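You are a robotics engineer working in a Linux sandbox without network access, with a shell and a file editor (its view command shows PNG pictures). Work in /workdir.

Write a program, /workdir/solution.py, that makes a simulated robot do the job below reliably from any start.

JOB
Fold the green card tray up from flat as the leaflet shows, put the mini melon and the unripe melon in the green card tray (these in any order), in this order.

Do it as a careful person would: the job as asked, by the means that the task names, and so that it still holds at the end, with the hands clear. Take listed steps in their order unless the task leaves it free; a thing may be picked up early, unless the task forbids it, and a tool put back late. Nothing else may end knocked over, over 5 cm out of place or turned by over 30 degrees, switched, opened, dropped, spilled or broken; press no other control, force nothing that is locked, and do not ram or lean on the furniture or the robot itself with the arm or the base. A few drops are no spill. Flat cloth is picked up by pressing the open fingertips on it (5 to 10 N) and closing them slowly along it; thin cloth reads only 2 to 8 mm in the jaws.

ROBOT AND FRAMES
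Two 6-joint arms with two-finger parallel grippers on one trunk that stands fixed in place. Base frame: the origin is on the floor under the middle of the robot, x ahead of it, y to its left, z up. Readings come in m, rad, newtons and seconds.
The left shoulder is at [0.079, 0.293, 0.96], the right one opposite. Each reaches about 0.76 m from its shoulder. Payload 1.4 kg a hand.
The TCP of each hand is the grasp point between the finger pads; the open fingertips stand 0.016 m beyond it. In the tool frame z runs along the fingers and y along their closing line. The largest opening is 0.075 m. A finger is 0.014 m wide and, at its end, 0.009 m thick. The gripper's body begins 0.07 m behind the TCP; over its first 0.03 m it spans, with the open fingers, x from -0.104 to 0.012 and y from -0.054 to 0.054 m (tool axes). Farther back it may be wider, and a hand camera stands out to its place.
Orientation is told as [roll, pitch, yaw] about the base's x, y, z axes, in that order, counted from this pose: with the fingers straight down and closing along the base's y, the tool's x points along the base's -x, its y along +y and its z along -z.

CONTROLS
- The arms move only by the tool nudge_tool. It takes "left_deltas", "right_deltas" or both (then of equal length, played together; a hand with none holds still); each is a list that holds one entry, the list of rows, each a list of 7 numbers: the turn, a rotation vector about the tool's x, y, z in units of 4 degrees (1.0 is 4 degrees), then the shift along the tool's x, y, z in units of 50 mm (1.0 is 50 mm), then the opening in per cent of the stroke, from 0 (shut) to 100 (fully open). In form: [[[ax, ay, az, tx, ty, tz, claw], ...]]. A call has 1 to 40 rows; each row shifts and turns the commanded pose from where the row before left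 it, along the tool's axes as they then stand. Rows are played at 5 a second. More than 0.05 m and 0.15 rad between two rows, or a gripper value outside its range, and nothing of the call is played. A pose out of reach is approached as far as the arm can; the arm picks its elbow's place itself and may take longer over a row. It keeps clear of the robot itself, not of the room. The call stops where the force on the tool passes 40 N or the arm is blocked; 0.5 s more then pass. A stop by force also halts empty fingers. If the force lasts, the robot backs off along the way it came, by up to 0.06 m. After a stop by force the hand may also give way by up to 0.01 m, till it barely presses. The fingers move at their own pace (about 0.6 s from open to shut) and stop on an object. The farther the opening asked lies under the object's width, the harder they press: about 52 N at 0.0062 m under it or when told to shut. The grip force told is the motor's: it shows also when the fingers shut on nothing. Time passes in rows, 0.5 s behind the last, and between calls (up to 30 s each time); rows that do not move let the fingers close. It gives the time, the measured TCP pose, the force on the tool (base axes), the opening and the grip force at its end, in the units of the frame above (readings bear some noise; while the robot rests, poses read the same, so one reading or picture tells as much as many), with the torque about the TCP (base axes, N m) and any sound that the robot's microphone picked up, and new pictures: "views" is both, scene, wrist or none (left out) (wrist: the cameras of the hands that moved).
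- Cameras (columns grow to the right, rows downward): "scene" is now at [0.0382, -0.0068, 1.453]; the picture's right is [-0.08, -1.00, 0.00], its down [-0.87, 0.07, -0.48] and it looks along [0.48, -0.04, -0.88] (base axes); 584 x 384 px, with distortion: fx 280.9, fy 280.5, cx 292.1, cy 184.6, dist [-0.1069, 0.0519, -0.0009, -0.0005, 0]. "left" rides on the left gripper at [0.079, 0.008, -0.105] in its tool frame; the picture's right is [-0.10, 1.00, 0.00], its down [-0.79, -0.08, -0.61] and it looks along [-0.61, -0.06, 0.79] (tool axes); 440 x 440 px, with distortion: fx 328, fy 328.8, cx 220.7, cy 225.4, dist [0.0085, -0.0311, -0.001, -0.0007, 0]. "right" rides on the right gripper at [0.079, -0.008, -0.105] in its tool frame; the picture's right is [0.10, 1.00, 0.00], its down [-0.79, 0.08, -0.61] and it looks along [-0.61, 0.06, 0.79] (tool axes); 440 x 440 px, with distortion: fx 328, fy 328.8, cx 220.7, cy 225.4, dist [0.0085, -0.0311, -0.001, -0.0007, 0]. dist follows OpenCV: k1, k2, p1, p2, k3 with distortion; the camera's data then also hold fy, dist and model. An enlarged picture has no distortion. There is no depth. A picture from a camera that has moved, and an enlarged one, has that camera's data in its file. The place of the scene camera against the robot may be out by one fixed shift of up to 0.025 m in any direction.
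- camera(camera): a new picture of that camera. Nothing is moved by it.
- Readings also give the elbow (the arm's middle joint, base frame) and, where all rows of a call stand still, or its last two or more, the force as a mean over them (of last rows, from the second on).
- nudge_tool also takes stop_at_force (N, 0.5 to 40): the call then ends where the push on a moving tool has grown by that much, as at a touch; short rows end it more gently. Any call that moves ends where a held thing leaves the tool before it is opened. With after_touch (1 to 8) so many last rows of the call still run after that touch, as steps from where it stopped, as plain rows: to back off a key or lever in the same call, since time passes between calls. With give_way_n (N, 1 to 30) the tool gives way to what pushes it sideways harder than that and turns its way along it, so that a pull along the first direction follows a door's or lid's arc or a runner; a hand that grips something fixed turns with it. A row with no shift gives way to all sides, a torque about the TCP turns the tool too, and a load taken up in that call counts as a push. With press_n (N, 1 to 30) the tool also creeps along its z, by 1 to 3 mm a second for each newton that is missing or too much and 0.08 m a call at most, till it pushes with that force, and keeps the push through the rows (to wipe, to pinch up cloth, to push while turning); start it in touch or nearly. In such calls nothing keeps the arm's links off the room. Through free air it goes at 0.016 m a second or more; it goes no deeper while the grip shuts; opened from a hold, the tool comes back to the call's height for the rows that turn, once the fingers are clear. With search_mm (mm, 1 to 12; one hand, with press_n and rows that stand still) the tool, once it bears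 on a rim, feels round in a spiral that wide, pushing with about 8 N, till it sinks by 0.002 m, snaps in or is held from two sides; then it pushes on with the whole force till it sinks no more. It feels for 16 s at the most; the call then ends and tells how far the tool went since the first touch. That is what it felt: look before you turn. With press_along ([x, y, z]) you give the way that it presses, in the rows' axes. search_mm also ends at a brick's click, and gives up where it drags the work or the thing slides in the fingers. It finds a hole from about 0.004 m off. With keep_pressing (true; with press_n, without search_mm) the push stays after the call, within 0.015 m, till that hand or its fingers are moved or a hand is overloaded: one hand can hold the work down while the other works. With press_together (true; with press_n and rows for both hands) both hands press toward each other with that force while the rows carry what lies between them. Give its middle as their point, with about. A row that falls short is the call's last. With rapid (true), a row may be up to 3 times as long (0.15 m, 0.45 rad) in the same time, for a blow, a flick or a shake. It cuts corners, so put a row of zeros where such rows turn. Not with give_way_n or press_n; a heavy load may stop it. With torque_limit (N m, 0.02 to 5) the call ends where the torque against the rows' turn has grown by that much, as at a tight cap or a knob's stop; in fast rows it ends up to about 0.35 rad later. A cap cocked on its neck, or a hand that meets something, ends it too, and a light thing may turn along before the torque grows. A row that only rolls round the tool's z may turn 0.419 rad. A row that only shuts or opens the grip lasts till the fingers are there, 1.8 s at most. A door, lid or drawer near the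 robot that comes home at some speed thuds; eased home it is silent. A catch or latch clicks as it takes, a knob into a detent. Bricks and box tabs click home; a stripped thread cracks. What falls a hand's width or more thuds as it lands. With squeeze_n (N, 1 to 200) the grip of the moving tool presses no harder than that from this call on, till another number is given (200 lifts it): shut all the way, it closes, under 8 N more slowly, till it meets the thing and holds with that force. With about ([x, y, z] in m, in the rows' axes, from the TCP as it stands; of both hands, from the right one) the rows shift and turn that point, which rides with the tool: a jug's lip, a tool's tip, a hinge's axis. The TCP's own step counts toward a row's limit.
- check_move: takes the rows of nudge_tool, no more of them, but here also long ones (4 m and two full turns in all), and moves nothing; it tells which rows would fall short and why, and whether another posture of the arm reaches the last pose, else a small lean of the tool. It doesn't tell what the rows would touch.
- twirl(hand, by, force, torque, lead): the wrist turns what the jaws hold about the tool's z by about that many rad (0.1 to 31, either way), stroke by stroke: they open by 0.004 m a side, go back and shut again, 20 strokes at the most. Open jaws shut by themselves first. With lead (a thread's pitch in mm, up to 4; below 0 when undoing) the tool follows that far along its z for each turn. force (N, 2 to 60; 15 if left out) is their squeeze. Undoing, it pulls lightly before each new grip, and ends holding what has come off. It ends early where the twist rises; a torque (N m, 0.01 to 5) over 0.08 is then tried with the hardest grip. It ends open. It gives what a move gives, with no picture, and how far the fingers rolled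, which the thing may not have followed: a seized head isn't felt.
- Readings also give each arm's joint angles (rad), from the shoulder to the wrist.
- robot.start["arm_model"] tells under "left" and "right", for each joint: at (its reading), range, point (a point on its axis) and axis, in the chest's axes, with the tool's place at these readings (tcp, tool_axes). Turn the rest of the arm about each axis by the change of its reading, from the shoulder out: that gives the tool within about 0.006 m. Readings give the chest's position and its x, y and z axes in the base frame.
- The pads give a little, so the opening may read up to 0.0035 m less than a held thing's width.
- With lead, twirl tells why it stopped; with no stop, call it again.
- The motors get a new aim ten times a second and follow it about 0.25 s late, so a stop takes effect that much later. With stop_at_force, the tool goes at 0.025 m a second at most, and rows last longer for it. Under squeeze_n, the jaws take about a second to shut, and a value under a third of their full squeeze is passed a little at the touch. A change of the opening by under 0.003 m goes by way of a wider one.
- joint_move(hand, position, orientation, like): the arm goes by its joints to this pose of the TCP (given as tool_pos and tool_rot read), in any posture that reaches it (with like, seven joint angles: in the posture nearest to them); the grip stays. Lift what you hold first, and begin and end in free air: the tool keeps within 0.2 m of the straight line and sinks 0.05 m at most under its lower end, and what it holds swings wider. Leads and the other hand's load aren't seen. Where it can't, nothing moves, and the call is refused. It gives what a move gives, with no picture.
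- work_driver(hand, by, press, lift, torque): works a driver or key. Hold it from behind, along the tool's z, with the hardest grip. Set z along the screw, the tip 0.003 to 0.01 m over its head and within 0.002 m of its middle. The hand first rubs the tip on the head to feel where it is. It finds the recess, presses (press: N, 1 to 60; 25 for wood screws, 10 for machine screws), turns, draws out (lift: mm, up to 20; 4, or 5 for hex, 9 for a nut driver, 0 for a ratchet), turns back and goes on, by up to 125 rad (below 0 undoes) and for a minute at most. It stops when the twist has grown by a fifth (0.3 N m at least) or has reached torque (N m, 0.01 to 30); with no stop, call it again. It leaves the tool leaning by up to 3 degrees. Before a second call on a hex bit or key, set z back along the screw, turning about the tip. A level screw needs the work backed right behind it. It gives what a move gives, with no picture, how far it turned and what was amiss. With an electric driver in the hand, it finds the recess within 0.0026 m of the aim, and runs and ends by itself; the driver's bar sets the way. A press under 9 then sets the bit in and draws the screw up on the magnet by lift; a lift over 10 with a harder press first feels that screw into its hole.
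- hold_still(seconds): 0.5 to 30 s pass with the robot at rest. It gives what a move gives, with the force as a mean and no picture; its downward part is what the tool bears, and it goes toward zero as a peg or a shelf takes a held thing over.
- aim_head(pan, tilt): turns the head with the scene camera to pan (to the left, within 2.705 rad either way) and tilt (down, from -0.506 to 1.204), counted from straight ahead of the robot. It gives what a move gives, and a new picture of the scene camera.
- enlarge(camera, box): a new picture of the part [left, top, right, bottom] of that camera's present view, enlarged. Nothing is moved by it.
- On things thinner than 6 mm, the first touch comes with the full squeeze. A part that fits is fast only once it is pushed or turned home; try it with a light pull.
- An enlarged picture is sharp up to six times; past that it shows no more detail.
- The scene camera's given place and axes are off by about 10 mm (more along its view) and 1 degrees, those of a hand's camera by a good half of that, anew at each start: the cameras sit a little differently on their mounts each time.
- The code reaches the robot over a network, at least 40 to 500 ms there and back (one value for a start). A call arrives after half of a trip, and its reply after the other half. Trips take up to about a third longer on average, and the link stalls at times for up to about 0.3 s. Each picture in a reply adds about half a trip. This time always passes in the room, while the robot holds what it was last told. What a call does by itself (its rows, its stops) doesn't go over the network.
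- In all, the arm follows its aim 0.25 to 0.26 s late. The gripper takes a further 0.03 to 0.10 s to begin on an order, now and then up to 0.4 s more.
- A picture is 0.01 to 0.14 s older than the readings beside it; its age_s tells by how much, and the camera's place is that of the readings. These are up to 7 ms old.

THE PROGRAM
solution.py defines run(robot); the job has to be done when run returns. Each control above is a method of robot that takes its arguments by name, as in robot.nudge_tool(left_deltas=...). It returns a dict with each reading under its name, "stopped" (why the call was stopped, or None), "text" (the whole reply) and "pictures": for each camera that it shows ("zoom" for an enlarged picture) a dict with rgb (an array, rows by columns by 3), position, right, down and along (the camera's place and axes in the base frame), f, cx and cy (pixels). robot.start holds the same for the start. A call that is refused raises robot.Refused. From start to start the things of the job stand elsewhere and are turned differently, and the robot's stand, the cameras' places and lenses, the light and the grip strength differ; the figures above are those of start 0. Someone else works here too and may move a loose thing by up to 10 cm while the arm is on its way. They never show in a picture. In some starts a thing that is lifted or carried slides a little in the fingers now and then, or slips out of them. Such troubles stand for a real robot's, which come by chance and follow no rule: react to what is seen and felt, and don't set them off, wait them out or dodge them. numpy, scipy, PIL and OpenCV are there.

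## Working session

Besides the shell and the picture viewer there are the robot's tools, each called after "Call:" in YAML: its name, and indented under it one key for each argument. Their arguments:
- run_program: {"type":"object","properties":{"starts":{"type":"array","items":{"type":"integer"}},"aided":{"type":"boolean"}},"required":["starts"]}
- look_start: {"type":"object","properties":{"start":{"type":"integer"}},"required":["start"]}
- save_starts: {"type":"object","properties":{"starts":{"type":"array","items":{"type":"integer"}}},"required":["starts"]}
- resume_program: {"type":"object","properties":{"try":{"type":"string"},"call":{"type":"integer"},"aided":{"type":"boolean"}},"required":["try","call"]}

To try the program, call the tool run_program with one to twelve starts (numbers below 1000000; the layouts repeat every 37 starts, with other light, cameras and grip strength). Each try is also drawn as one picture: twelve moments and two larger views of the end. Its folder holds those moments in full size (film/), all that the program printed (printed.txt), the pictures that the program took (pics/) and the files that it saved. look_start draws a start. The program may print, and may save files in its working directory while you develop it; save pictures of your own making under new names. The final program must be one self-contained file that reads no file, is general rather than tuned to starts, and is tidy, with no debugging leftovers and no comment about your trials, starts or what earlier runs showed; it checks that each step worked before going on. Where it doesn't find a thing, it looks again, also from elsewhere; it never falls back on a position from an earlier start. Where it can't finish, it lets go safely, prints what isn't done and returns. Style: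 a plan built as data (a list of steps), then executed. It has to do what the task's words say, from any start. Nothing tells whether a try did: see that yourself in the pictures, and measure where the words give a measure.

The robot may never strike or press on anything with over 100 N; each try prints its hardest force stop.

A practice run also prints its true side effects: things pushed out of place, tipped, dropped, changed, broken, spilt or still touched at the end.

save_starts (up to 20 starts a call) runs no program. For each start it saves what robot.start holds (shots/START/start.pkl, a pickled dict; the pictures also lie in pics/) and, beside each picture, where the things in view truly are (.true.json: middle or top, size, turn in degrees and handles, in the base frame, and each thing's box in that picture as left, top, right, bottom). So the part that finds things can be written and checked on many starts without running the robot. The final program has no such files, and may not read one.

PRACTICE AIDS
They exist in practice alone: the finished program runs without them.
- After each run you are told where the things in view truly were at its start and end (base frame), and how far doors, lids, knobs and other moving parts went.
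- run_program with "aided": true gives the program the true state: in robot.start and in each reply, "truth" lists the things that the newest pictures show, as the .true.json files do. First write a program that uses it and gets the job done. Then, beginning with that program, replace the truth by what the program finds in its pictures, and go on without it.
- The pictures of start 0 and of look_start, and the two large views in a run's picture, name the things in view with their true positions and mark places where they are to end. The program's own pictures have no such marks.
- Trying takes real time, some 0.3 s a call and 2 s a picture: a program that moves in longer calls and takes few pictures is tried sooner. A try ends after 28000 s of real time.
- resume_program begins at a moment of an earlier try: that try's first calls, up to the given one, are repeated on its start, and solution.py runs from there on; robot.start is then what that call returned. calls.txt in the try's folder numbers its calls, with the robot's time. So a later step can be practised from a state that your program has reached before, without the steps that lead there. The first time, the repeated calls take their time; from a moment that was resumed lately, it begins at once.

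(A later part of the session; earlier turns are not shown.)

View /workdir/v/m1.png

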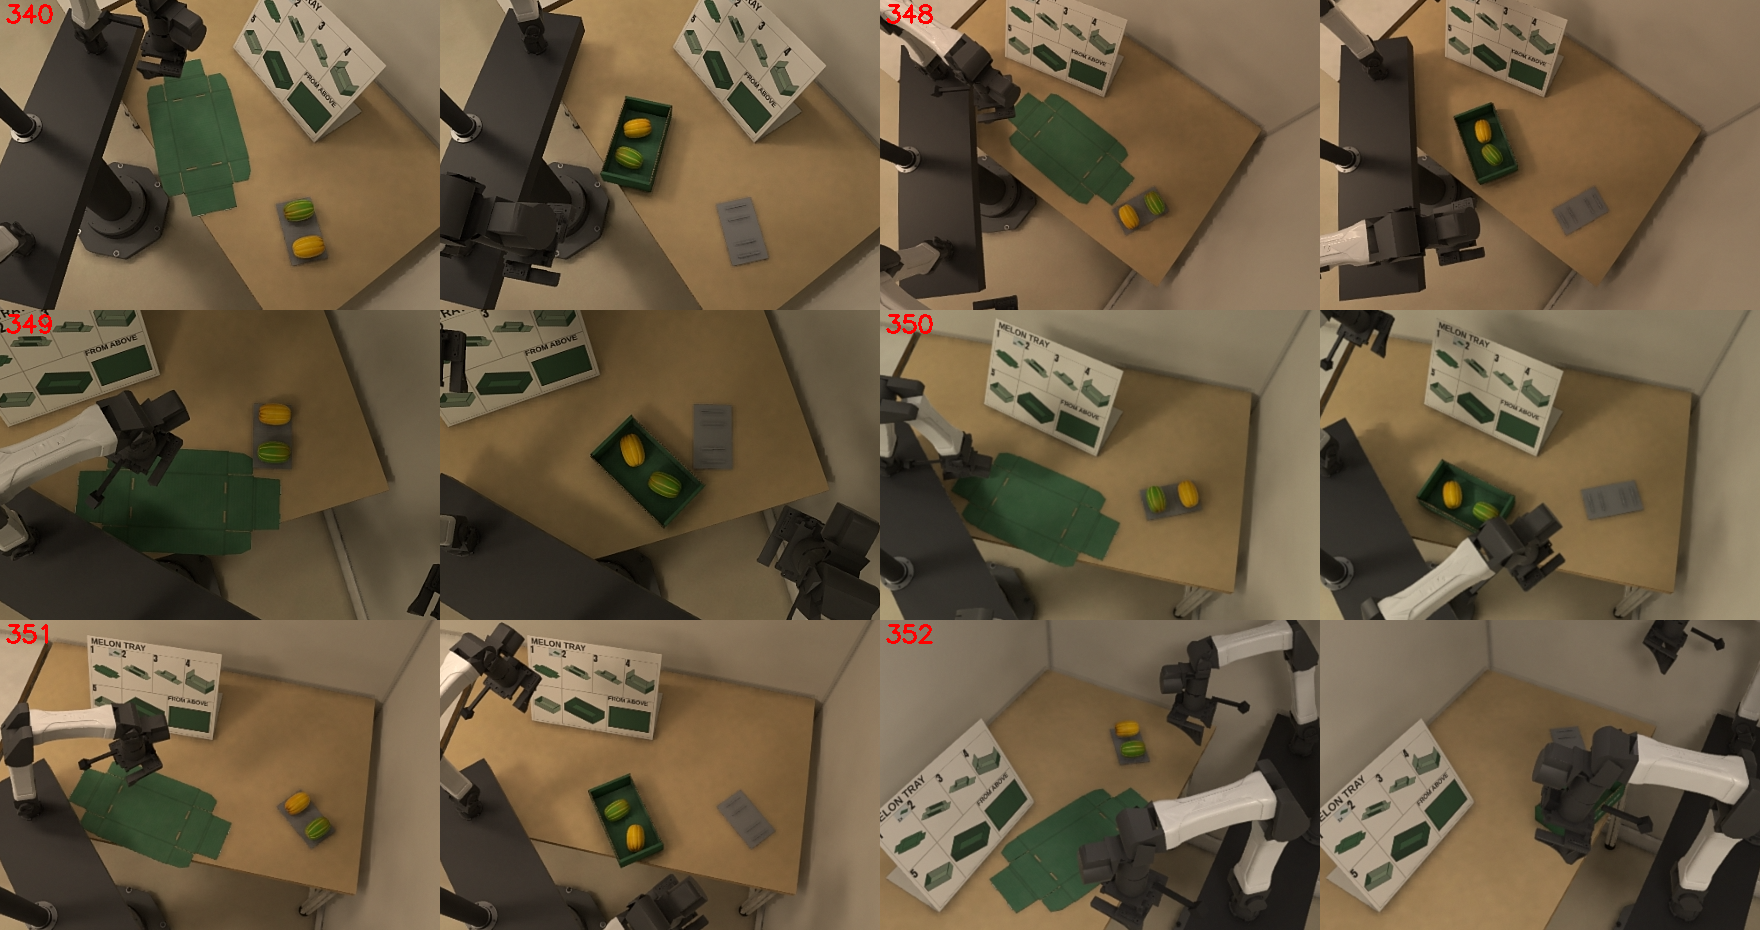

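View /workdir/v/m2.png

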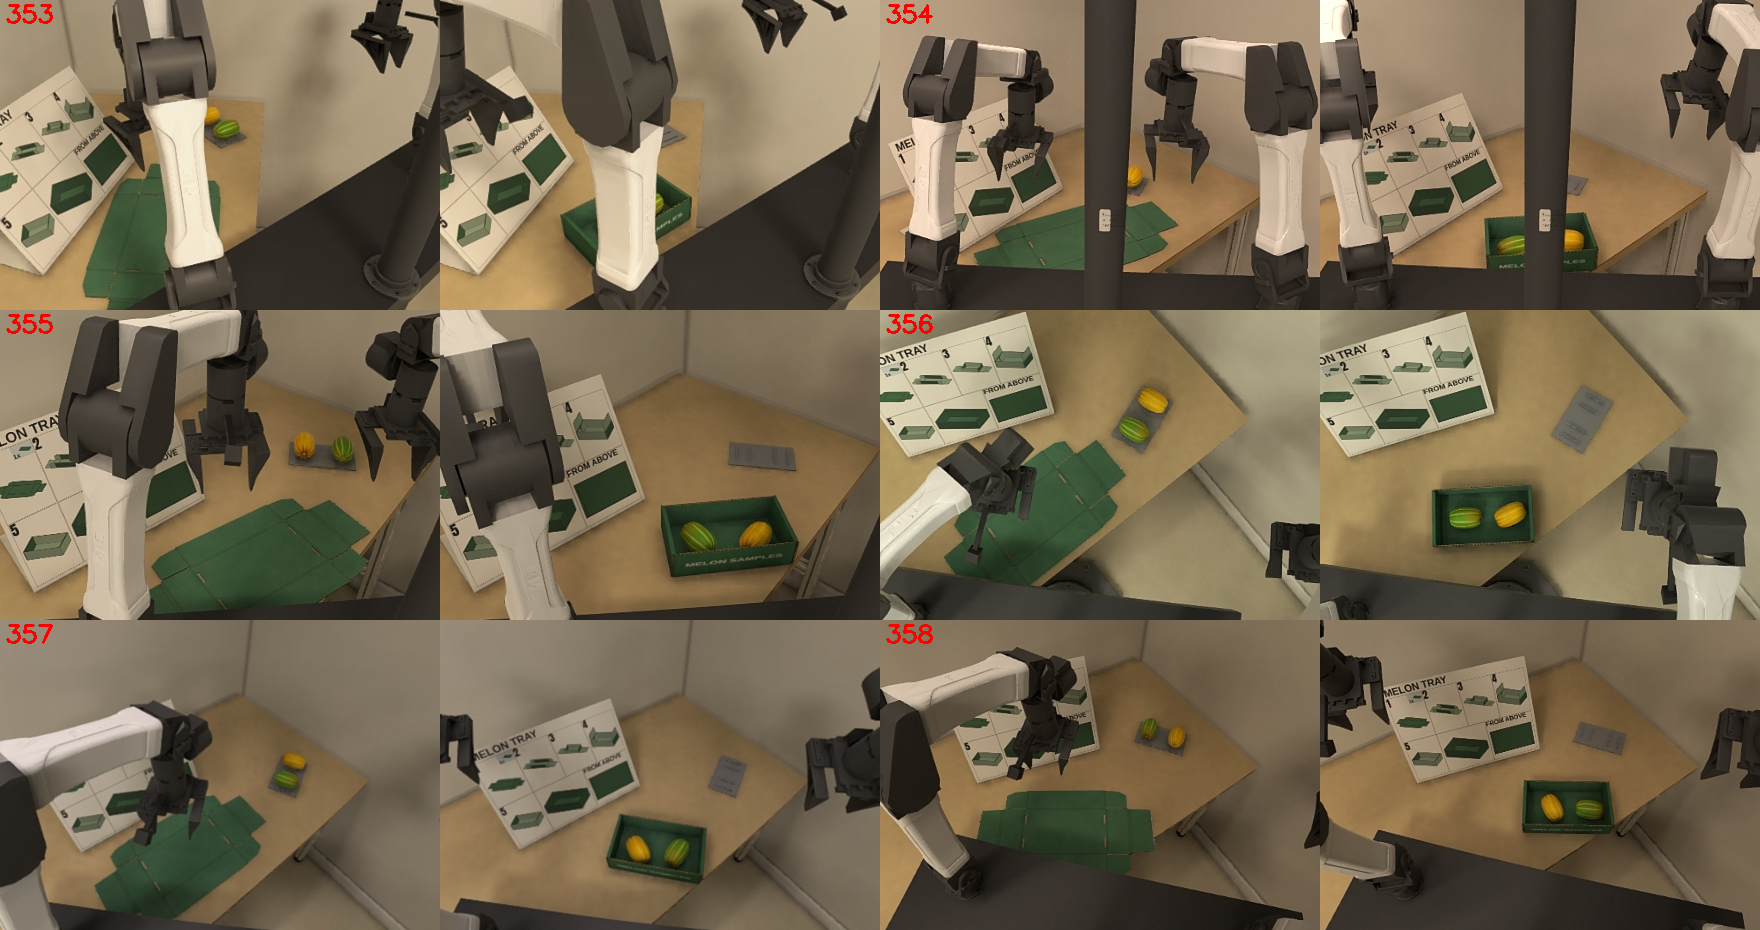

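```bash
cd /workdir && python3 - <<'E'
import cv2,numpy as np
fs=['runs/065_start352/pics/596_left.png','runs/065_start352/pics/597_right.png','runs/065_start353/pics/687_left.png','runs/065_start353/pics/688_right.png']
cv2.imwrite('v/m3.png',np.hstack([cv2.imread(f) for f in fs]))
E
cat runs/065_start348/printed.txt runs/065_start350/printed.txt runs/065_start353/printed.txt; grep -n -B3 -A25 "def move\b\|def move(" src/c_rig.py; cat src/g_run.py | sed -n 60,151p
```

```text
Trouble in trying to turn in the near ear of the left end: the left hand was stopped: stopped in row 5 (left hand): the force on the tool passed its limit at 40 N (the readings are from after the stop); the commanded pose is now the measured one
The tray is folded and both melons are in it.
The tray is folded and both melons are in it.
Trouble in trying to lift the flap of the right end: the right hand was stopped: stopped in row 6 (left hand): the force on the tool passed its limit at 40 N (the readings are from after the stop); the commanded pose is now the measured one
The tray is folded and both melons are in it.
59-        self.told[arm] = poses[-1]
60-        return False
61-
62:    def move(self, arm, goals, step=ROW_SHIFT, **options):
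63-        """The same, for a way on which nothing should stop the hand."""
64-        if self.play(arm, goals, step, **options):
65-            raise StepFailed(f"the {arm} hand was stopped: {self.reply['stopped']}")
66-
67-    def arrives(self, arm, goal, within):
68-        """Whether a hand is so near its goal; one that is not is given a moment more."""
69-        if length(self.pose(arm).p - goal.p) > within:
70-            self.wait(1)
71-        return length(self.pose(arm).p - goal.p) <= within
72-
73-    def astray(self, arm):
74-        """Whether a hand in free air is off its aim, as after rows that the robot left out."""
75-        pose, told = self.pose(arm), self.told[arm]
76-        return length(pose.p - told.p) > 0.008 or length(turn_vector(pose.R.T @ told.R)) > 0.05
77-
78-    def resettle(self, arm):
79-        """After a stop or a press the robot's own aim for the hand is not known; this sets it anew, in free air."""
80-        if arm in self.unsure or self.astray(arm):
81-            self.told[arm] = pose = self.pose(arm).opened(self.told[arm].opening)
82-            with suppress(StepFailed):
83-                self.call("joint_move", hand=arm, position=numbers(pose.p), like=self.reply[arm + "_joint angles"],
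84-                          orientation=numbers(Rotation.from_matrix(pose.R @ TOOL_DOWN).as_euler("xyz")))
85-                self.unsure.discard(arm)
86-
87-    def touch_down(self, arm, pose, above):
        ear, wall, ear_name = ("ear", end, side), ("wall", side), f"the {WALL_NAMES[side]} ear of {name}"
        turn_in = Step(f"turn in {ear_name}", Job.turn_ear, lambda job: rolled(job) or job.tray.degrees(*ear) > 70,
                       lambda tray: ear_turn(tray, end, side), hold, {ear: 87}, (wall,))
        return (turn_in,
                replace(turn_in, name=f"square {ear_name}", done=lambda job: rolled(job) or job.tray.degrees(*ear) > 81, tries=2, needed=False),
                Step(f"straighten the {WALL_NAMES[side]} long wall", Job.nudge, lambda job: rolled(job) or job.tray.degrees(*wall) > 84,
                     lambda tray: wall_nudge(tray, side), hold, {wall: 86}, tries=3, needed=False))

    turn_in, square, straighten = zip(*map(ear_steps, SIDES))
    roll = Step(f"roll the inner wall of {name} over", Job.roll_flap, rolled, lambda tray: flap_roll(tray, end, inland), hold,
                {outer: 90, inner: 180}, hold_force=15, end=end)
    return [turn_in[0], square[0], turn_in[1], square[1]], [
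        *turn_in, *square, *straighten,
        Step(f"lift the flap of {name}", Job.lift_edge, lifted, lambda tray: edge_lift(tray, outer, inland), hold,
             {outer: 6, inner: 6}, hold_force=22, tries=6),
        Step(f"raise the outer wall of {name}", Job.raise_flap, lambda job: job.tray.degrees(*outer) > 24, lambda tray: flap_raise(tray, end),
             hold, {outer: 50, inner: 10}, (*walls, *ears)),
        roll, replace(roll, name=f"seat the tabs of {name}", done=lambda job: job.clicks[end] >= 2, tries=2, needed=False)]


def melon_steps(name):
    return [Step(f"roll the {name} nearer", Job.roll_melon, lambda job: job.way_to_roll(name) is None, melon=name, needed=False),
            Step(f"pick up the {name}", Job.pick_melon, lambda job: job.in_tray(name) or job.carries(name), melon=name, tries=6),
            Step(f"lay the {name} in the tray", Job.lay_melon, lambda job: job.in_tray(name), melon=name, tries=6)]


def make_plan(job):
    """The stages in the leaflet's order. Within a stage, the first step that is not done is the next."""
    (lift_near, fold_near), (lift_far, fold_far) = (wall_steps(side, job.inland) for side in SIDES)
    (left_ears, close_left), (right_ears, close_right) = (end_steps(end, job.inland) for end in SIDES)
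    nearest_first = sorted(MELONS, key=lambda name: job.from_melon_arm(job.melons[name].centre) if name in job.melons else np.inf)
    swing = Step("turn the blank aslant", Job.swing, lambda job: abs(np.degrees(job.tray.yaw) + 90) > 20 or lift_near.done(job),
                 blank_swing, pin_hold, also_moves=(("wall", 1),), swings=True, hold_force=7, tries=3, needed=False)
    narrow = replace(fold_far[0], name="half raise the far long wall, to gain room", action=Job.half_fold_wall,
                     stroke=lambda tray: half_fold(tray, 1), done=lambda job: not job.cornered or job.tray.degrees("wall", 1) > 36,
                     result={("wall", 1): 48}, tries=2, needed=False)
    return [("raise the long walls", [lift_far, swing, narrow, lift_near, *fold_near, *fold_far]),
            ("turn the ears in", [replace(step, tries=2, needed=False) for step in left_ears] + right_ears),
            ("close the right end", close_right),
            ("close the left end", close_left),
            ("bring the tray within reach",
             [Step("slide the tray nearer", Job.bring_tray, lambda job: job.from_melon_arm(job.tray.at(0, 0)) < LAY_REACH,
                   tries=2, needed=False)]),
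            ("put the melons in the tray", [step for name in nearest_first for step in melon_steps(name)]),
            ("the last look", [Step("look the work over", Job.review, lambda job: job.reviewed, tries=2)])]


def do_stage(job, steps, later):
    """Works through a stage, and backs off, looks and tries again where a step goes wrong. At its end the tray is looked over."""
    tries, spurned = Counter(), defaultdict(list)

    def pending(steps):
        return [step for step in steps if not step.done(job) and (step.needed or tries[step] < step.tries)]

    while pending(steps):
        step, *ahead = pending(steps) + pending(later) * bool(job.handles())
        if tries[step] >= step.tries:
            raise StepFailed(f"could not {step.name}")
        tries[step] += 1
        job.tried, job.spurned = [], spurned[step]
        try:
            if step.stroke:
                job.make_room([step, *(fold for fold in ahead if fold.stroke and (fold.needed or fold.swings))])
            job.begin(step)
            step.action(job, step)
            tries[step] -= 0.75 * (step.needed and step.done(job))
            if step.stroke and not pending(steps):
                job.inspect()
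            elif step.stroke and tries[step] >= 2 and not step.done(job):
                job.inspect(step.creases())
        except Moved as trouble:
            job.note(f"MOVED {trouble}", "left")
            tries[step] -= 0.75
        except StepFailed as trouble:
            print(f"Trouble in trying to {step.name}: {trouble}")
            spurned[step] += job.tried
            job.back_off()
            with suppress(StepFailed):
                job.look(ARMS, [*step.creases(), *job.tray.loose_creases()], twice=True)


def run(robot):
    job, plan = JOB(robot), [("the whole job", [])]
    try:
        job.survey()
        plan = make_plan(job)
        while plan:
            do_stage(job, plan[0][1], [step for _, steps in plan[1:] for step in steps])
            plan.pop(0)
    except (StepFailed, ArithmeticError, LookupError, ValueError, cv2.error) as trouble:
        print(f"Stopped: {trouble}. Not done: {'; '.join(title for title, _ in plan)}.")
    job.back_off()
```

View /workdir/v/m3.png

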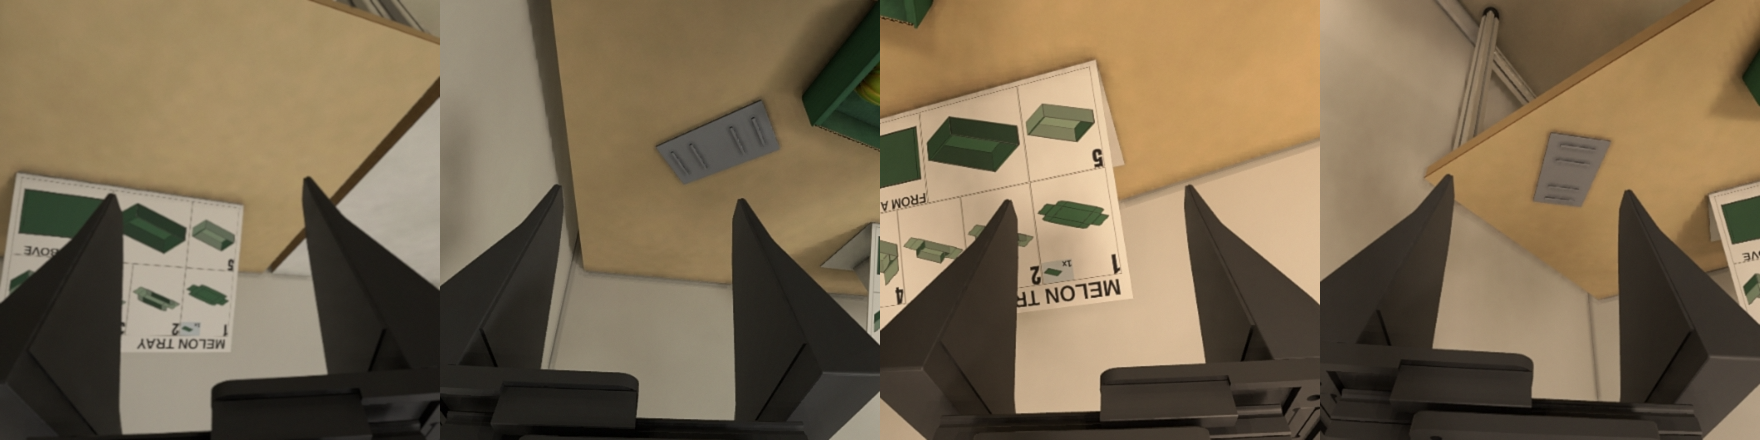

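```bash
cd /workdir && cmp solution.py runs/065_start358/solution.py && echo "solution.py is the tried file"; grep -n "#" solution.py | grep -i -E "start|trial|run |earlier|debug|todo" ; grep -n -E "\bopen\(|np\.load|imread|imwrite|pickle|truth" solution.py; grep -c "" solution.py; grep -n "print(" solution.py
```

```text
solution.py is the tried file
2359
2207:        print(f"Not done: {'; '.join(faults)}." if faults else "The tray is folded and both melons are in it.")
2342:            print(f"Trouble in trying to {step.name}: {trouble}")
2358:        print(f"Stopped: {trouble}. Not done: {'; '.join(title for title, _ in plan)}.")
```

```bash
cd /workdir && ls runs/065_start352/film runs/065_start353/film | head -40; python3 - <<'E'
import cv2,numpy as np,glob
rows=[]
for s in (352,353):
    fs=sorted(f for f in glob.glob(f'runs/065_start{s}/pics/*.png') if 'left' in f or 'right' in f)[-8:-2]
    ims=[]
    for f in fs:
        im=cv2.resize(cv2.imread(f),(300,300)); cv2.putText(im,f'{s} '+f.split('/')[-1][:-4],(5,18),0,0.55,(0,0,255),2); ims.append(im)
    rows.append(np.hstack(ims))
cv2.imwrite('v/m4.png',np.vstack(rows))
E
```

```text
runs/065_start352/film:
00_0s.png
01_31s.png
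02_106s.png
03_158s.png
04_246s.png
05_364s.png
06_579s.png
07_787s.png
08_971s.png
09_1045s.png
10_1227s.png
11_1264s.png

runs/065_start353/film:
00_0s.png
01_47s.png
02_110s.png
03_178s.png
04_304s.png
05_464s.png
06_633s.png
07_839s.png
08_1034s.png
09_1168s.png
10_1303s.png
11_1407s.png
```

View /workdir/runs/065_start352/film.png

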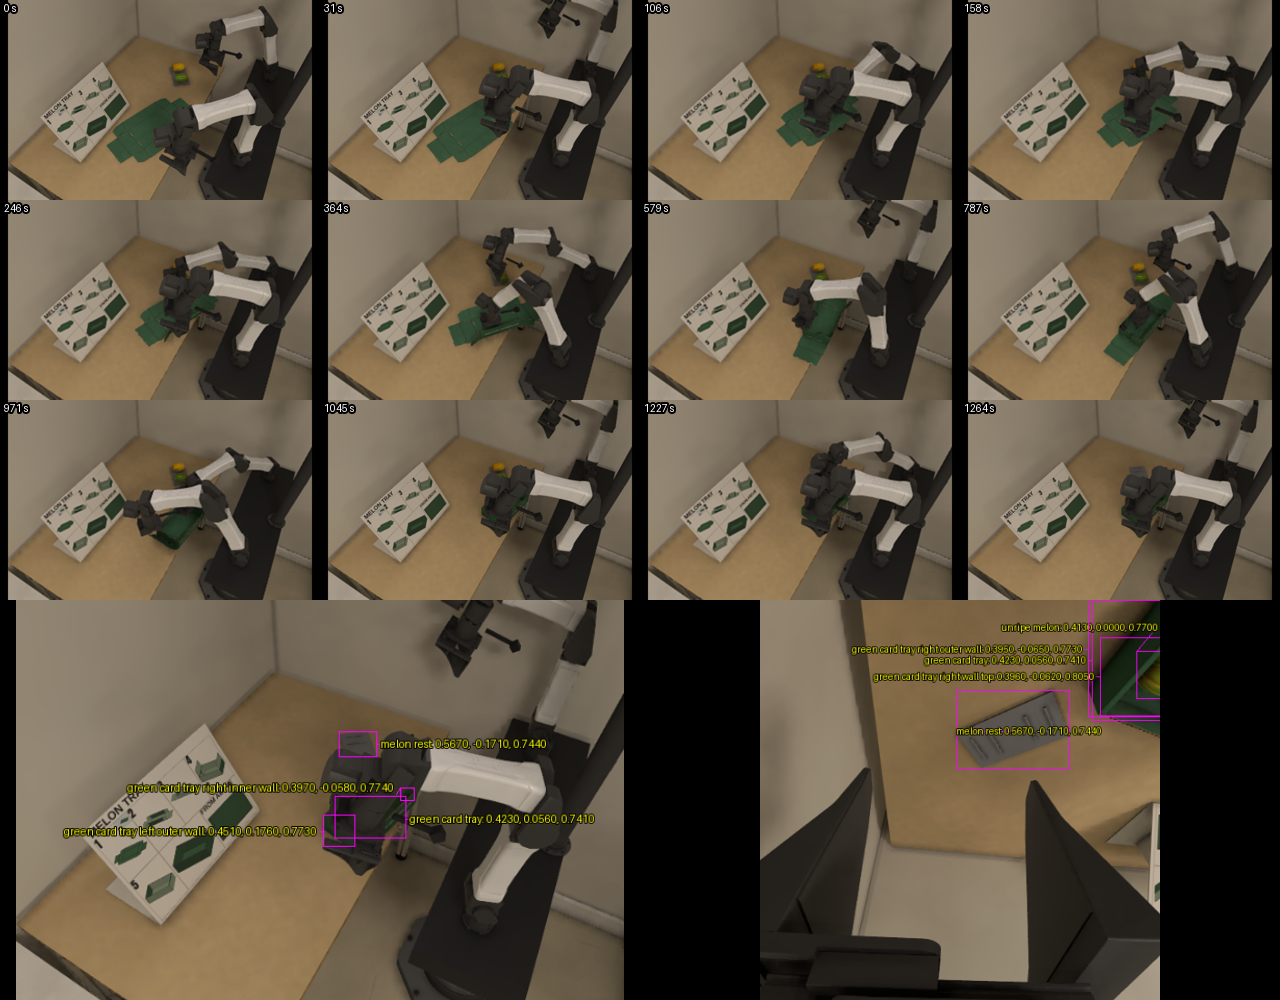

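View /workdir/runs/065_start353/film.png

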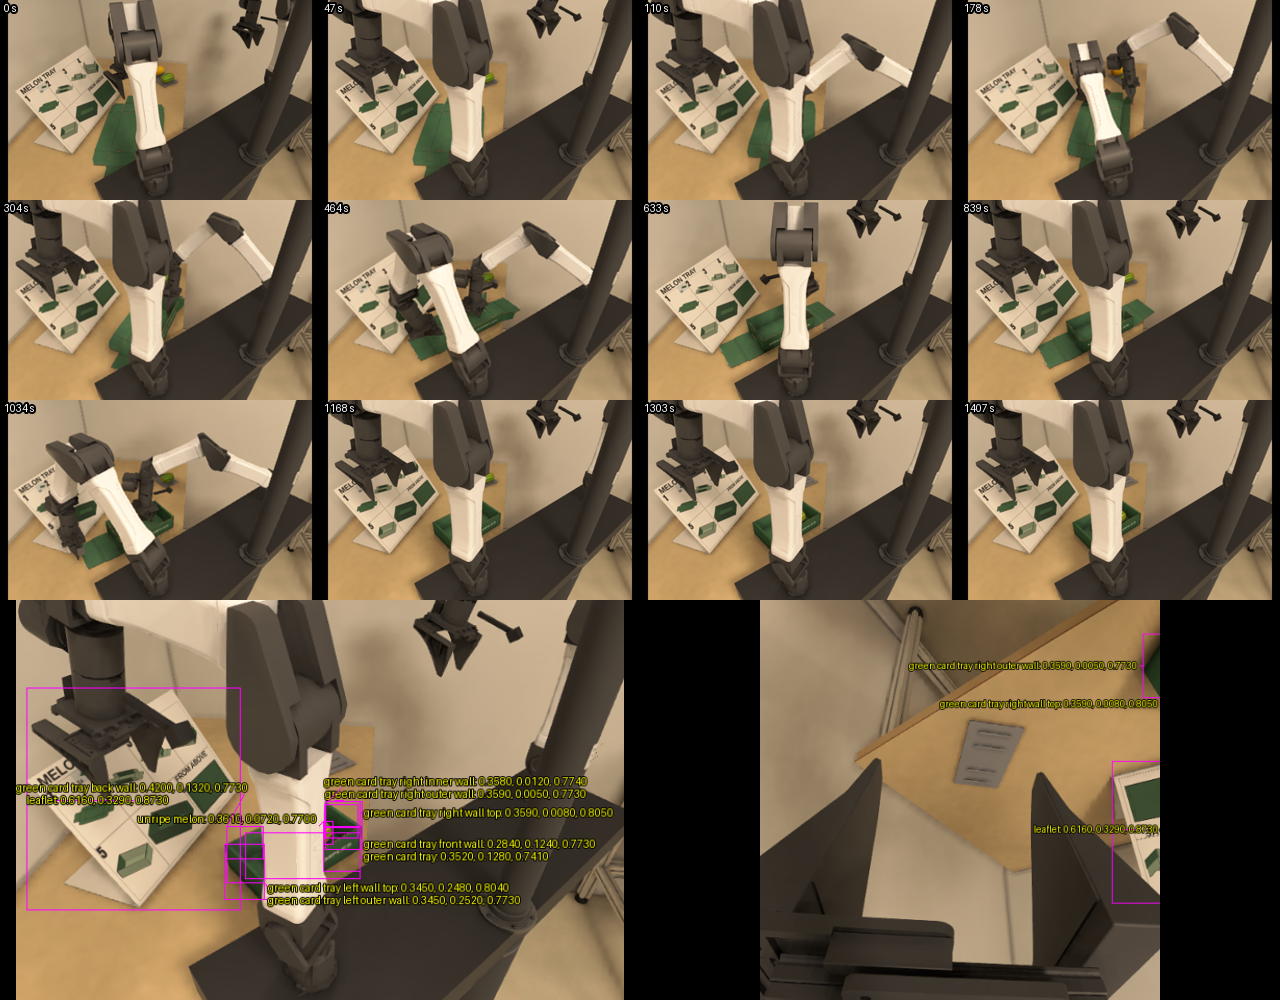

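View /workdir/v/m4.png

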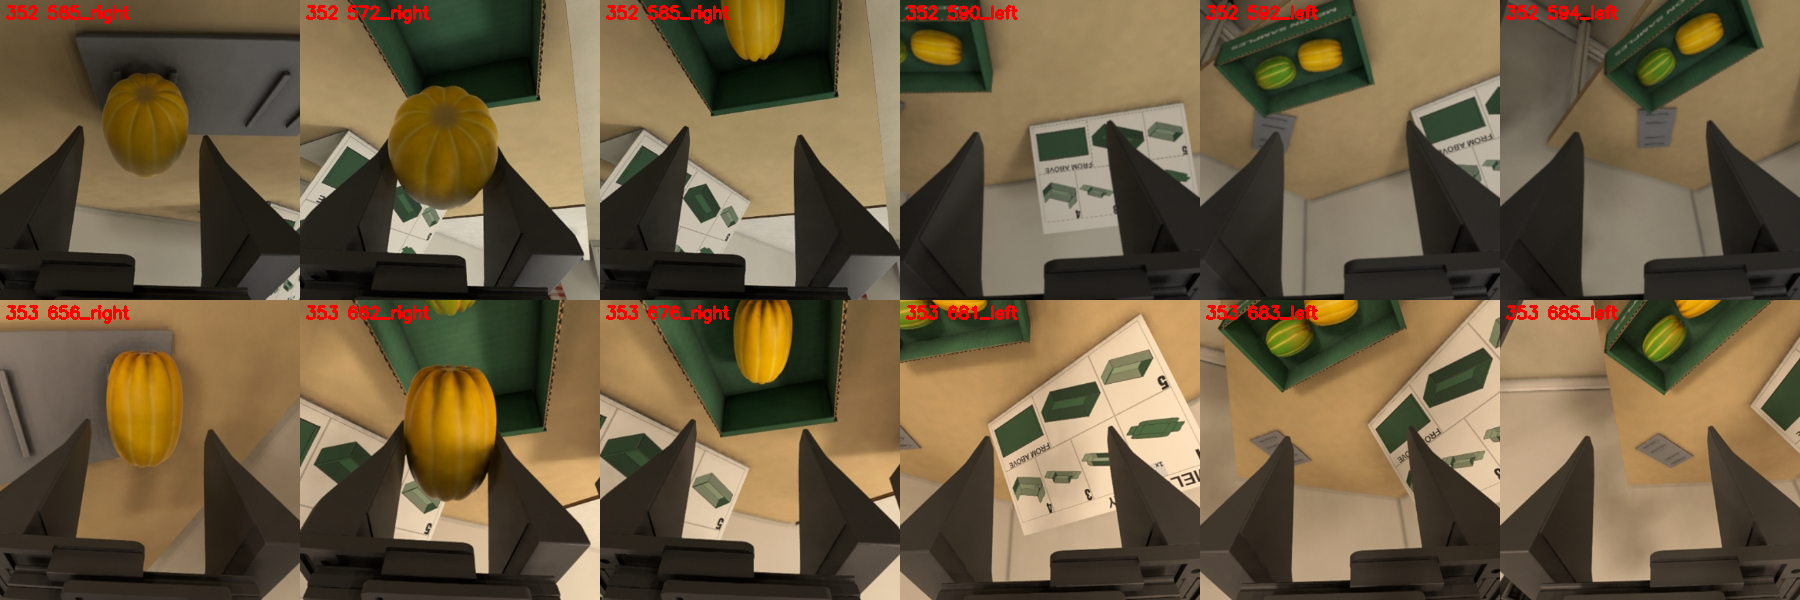

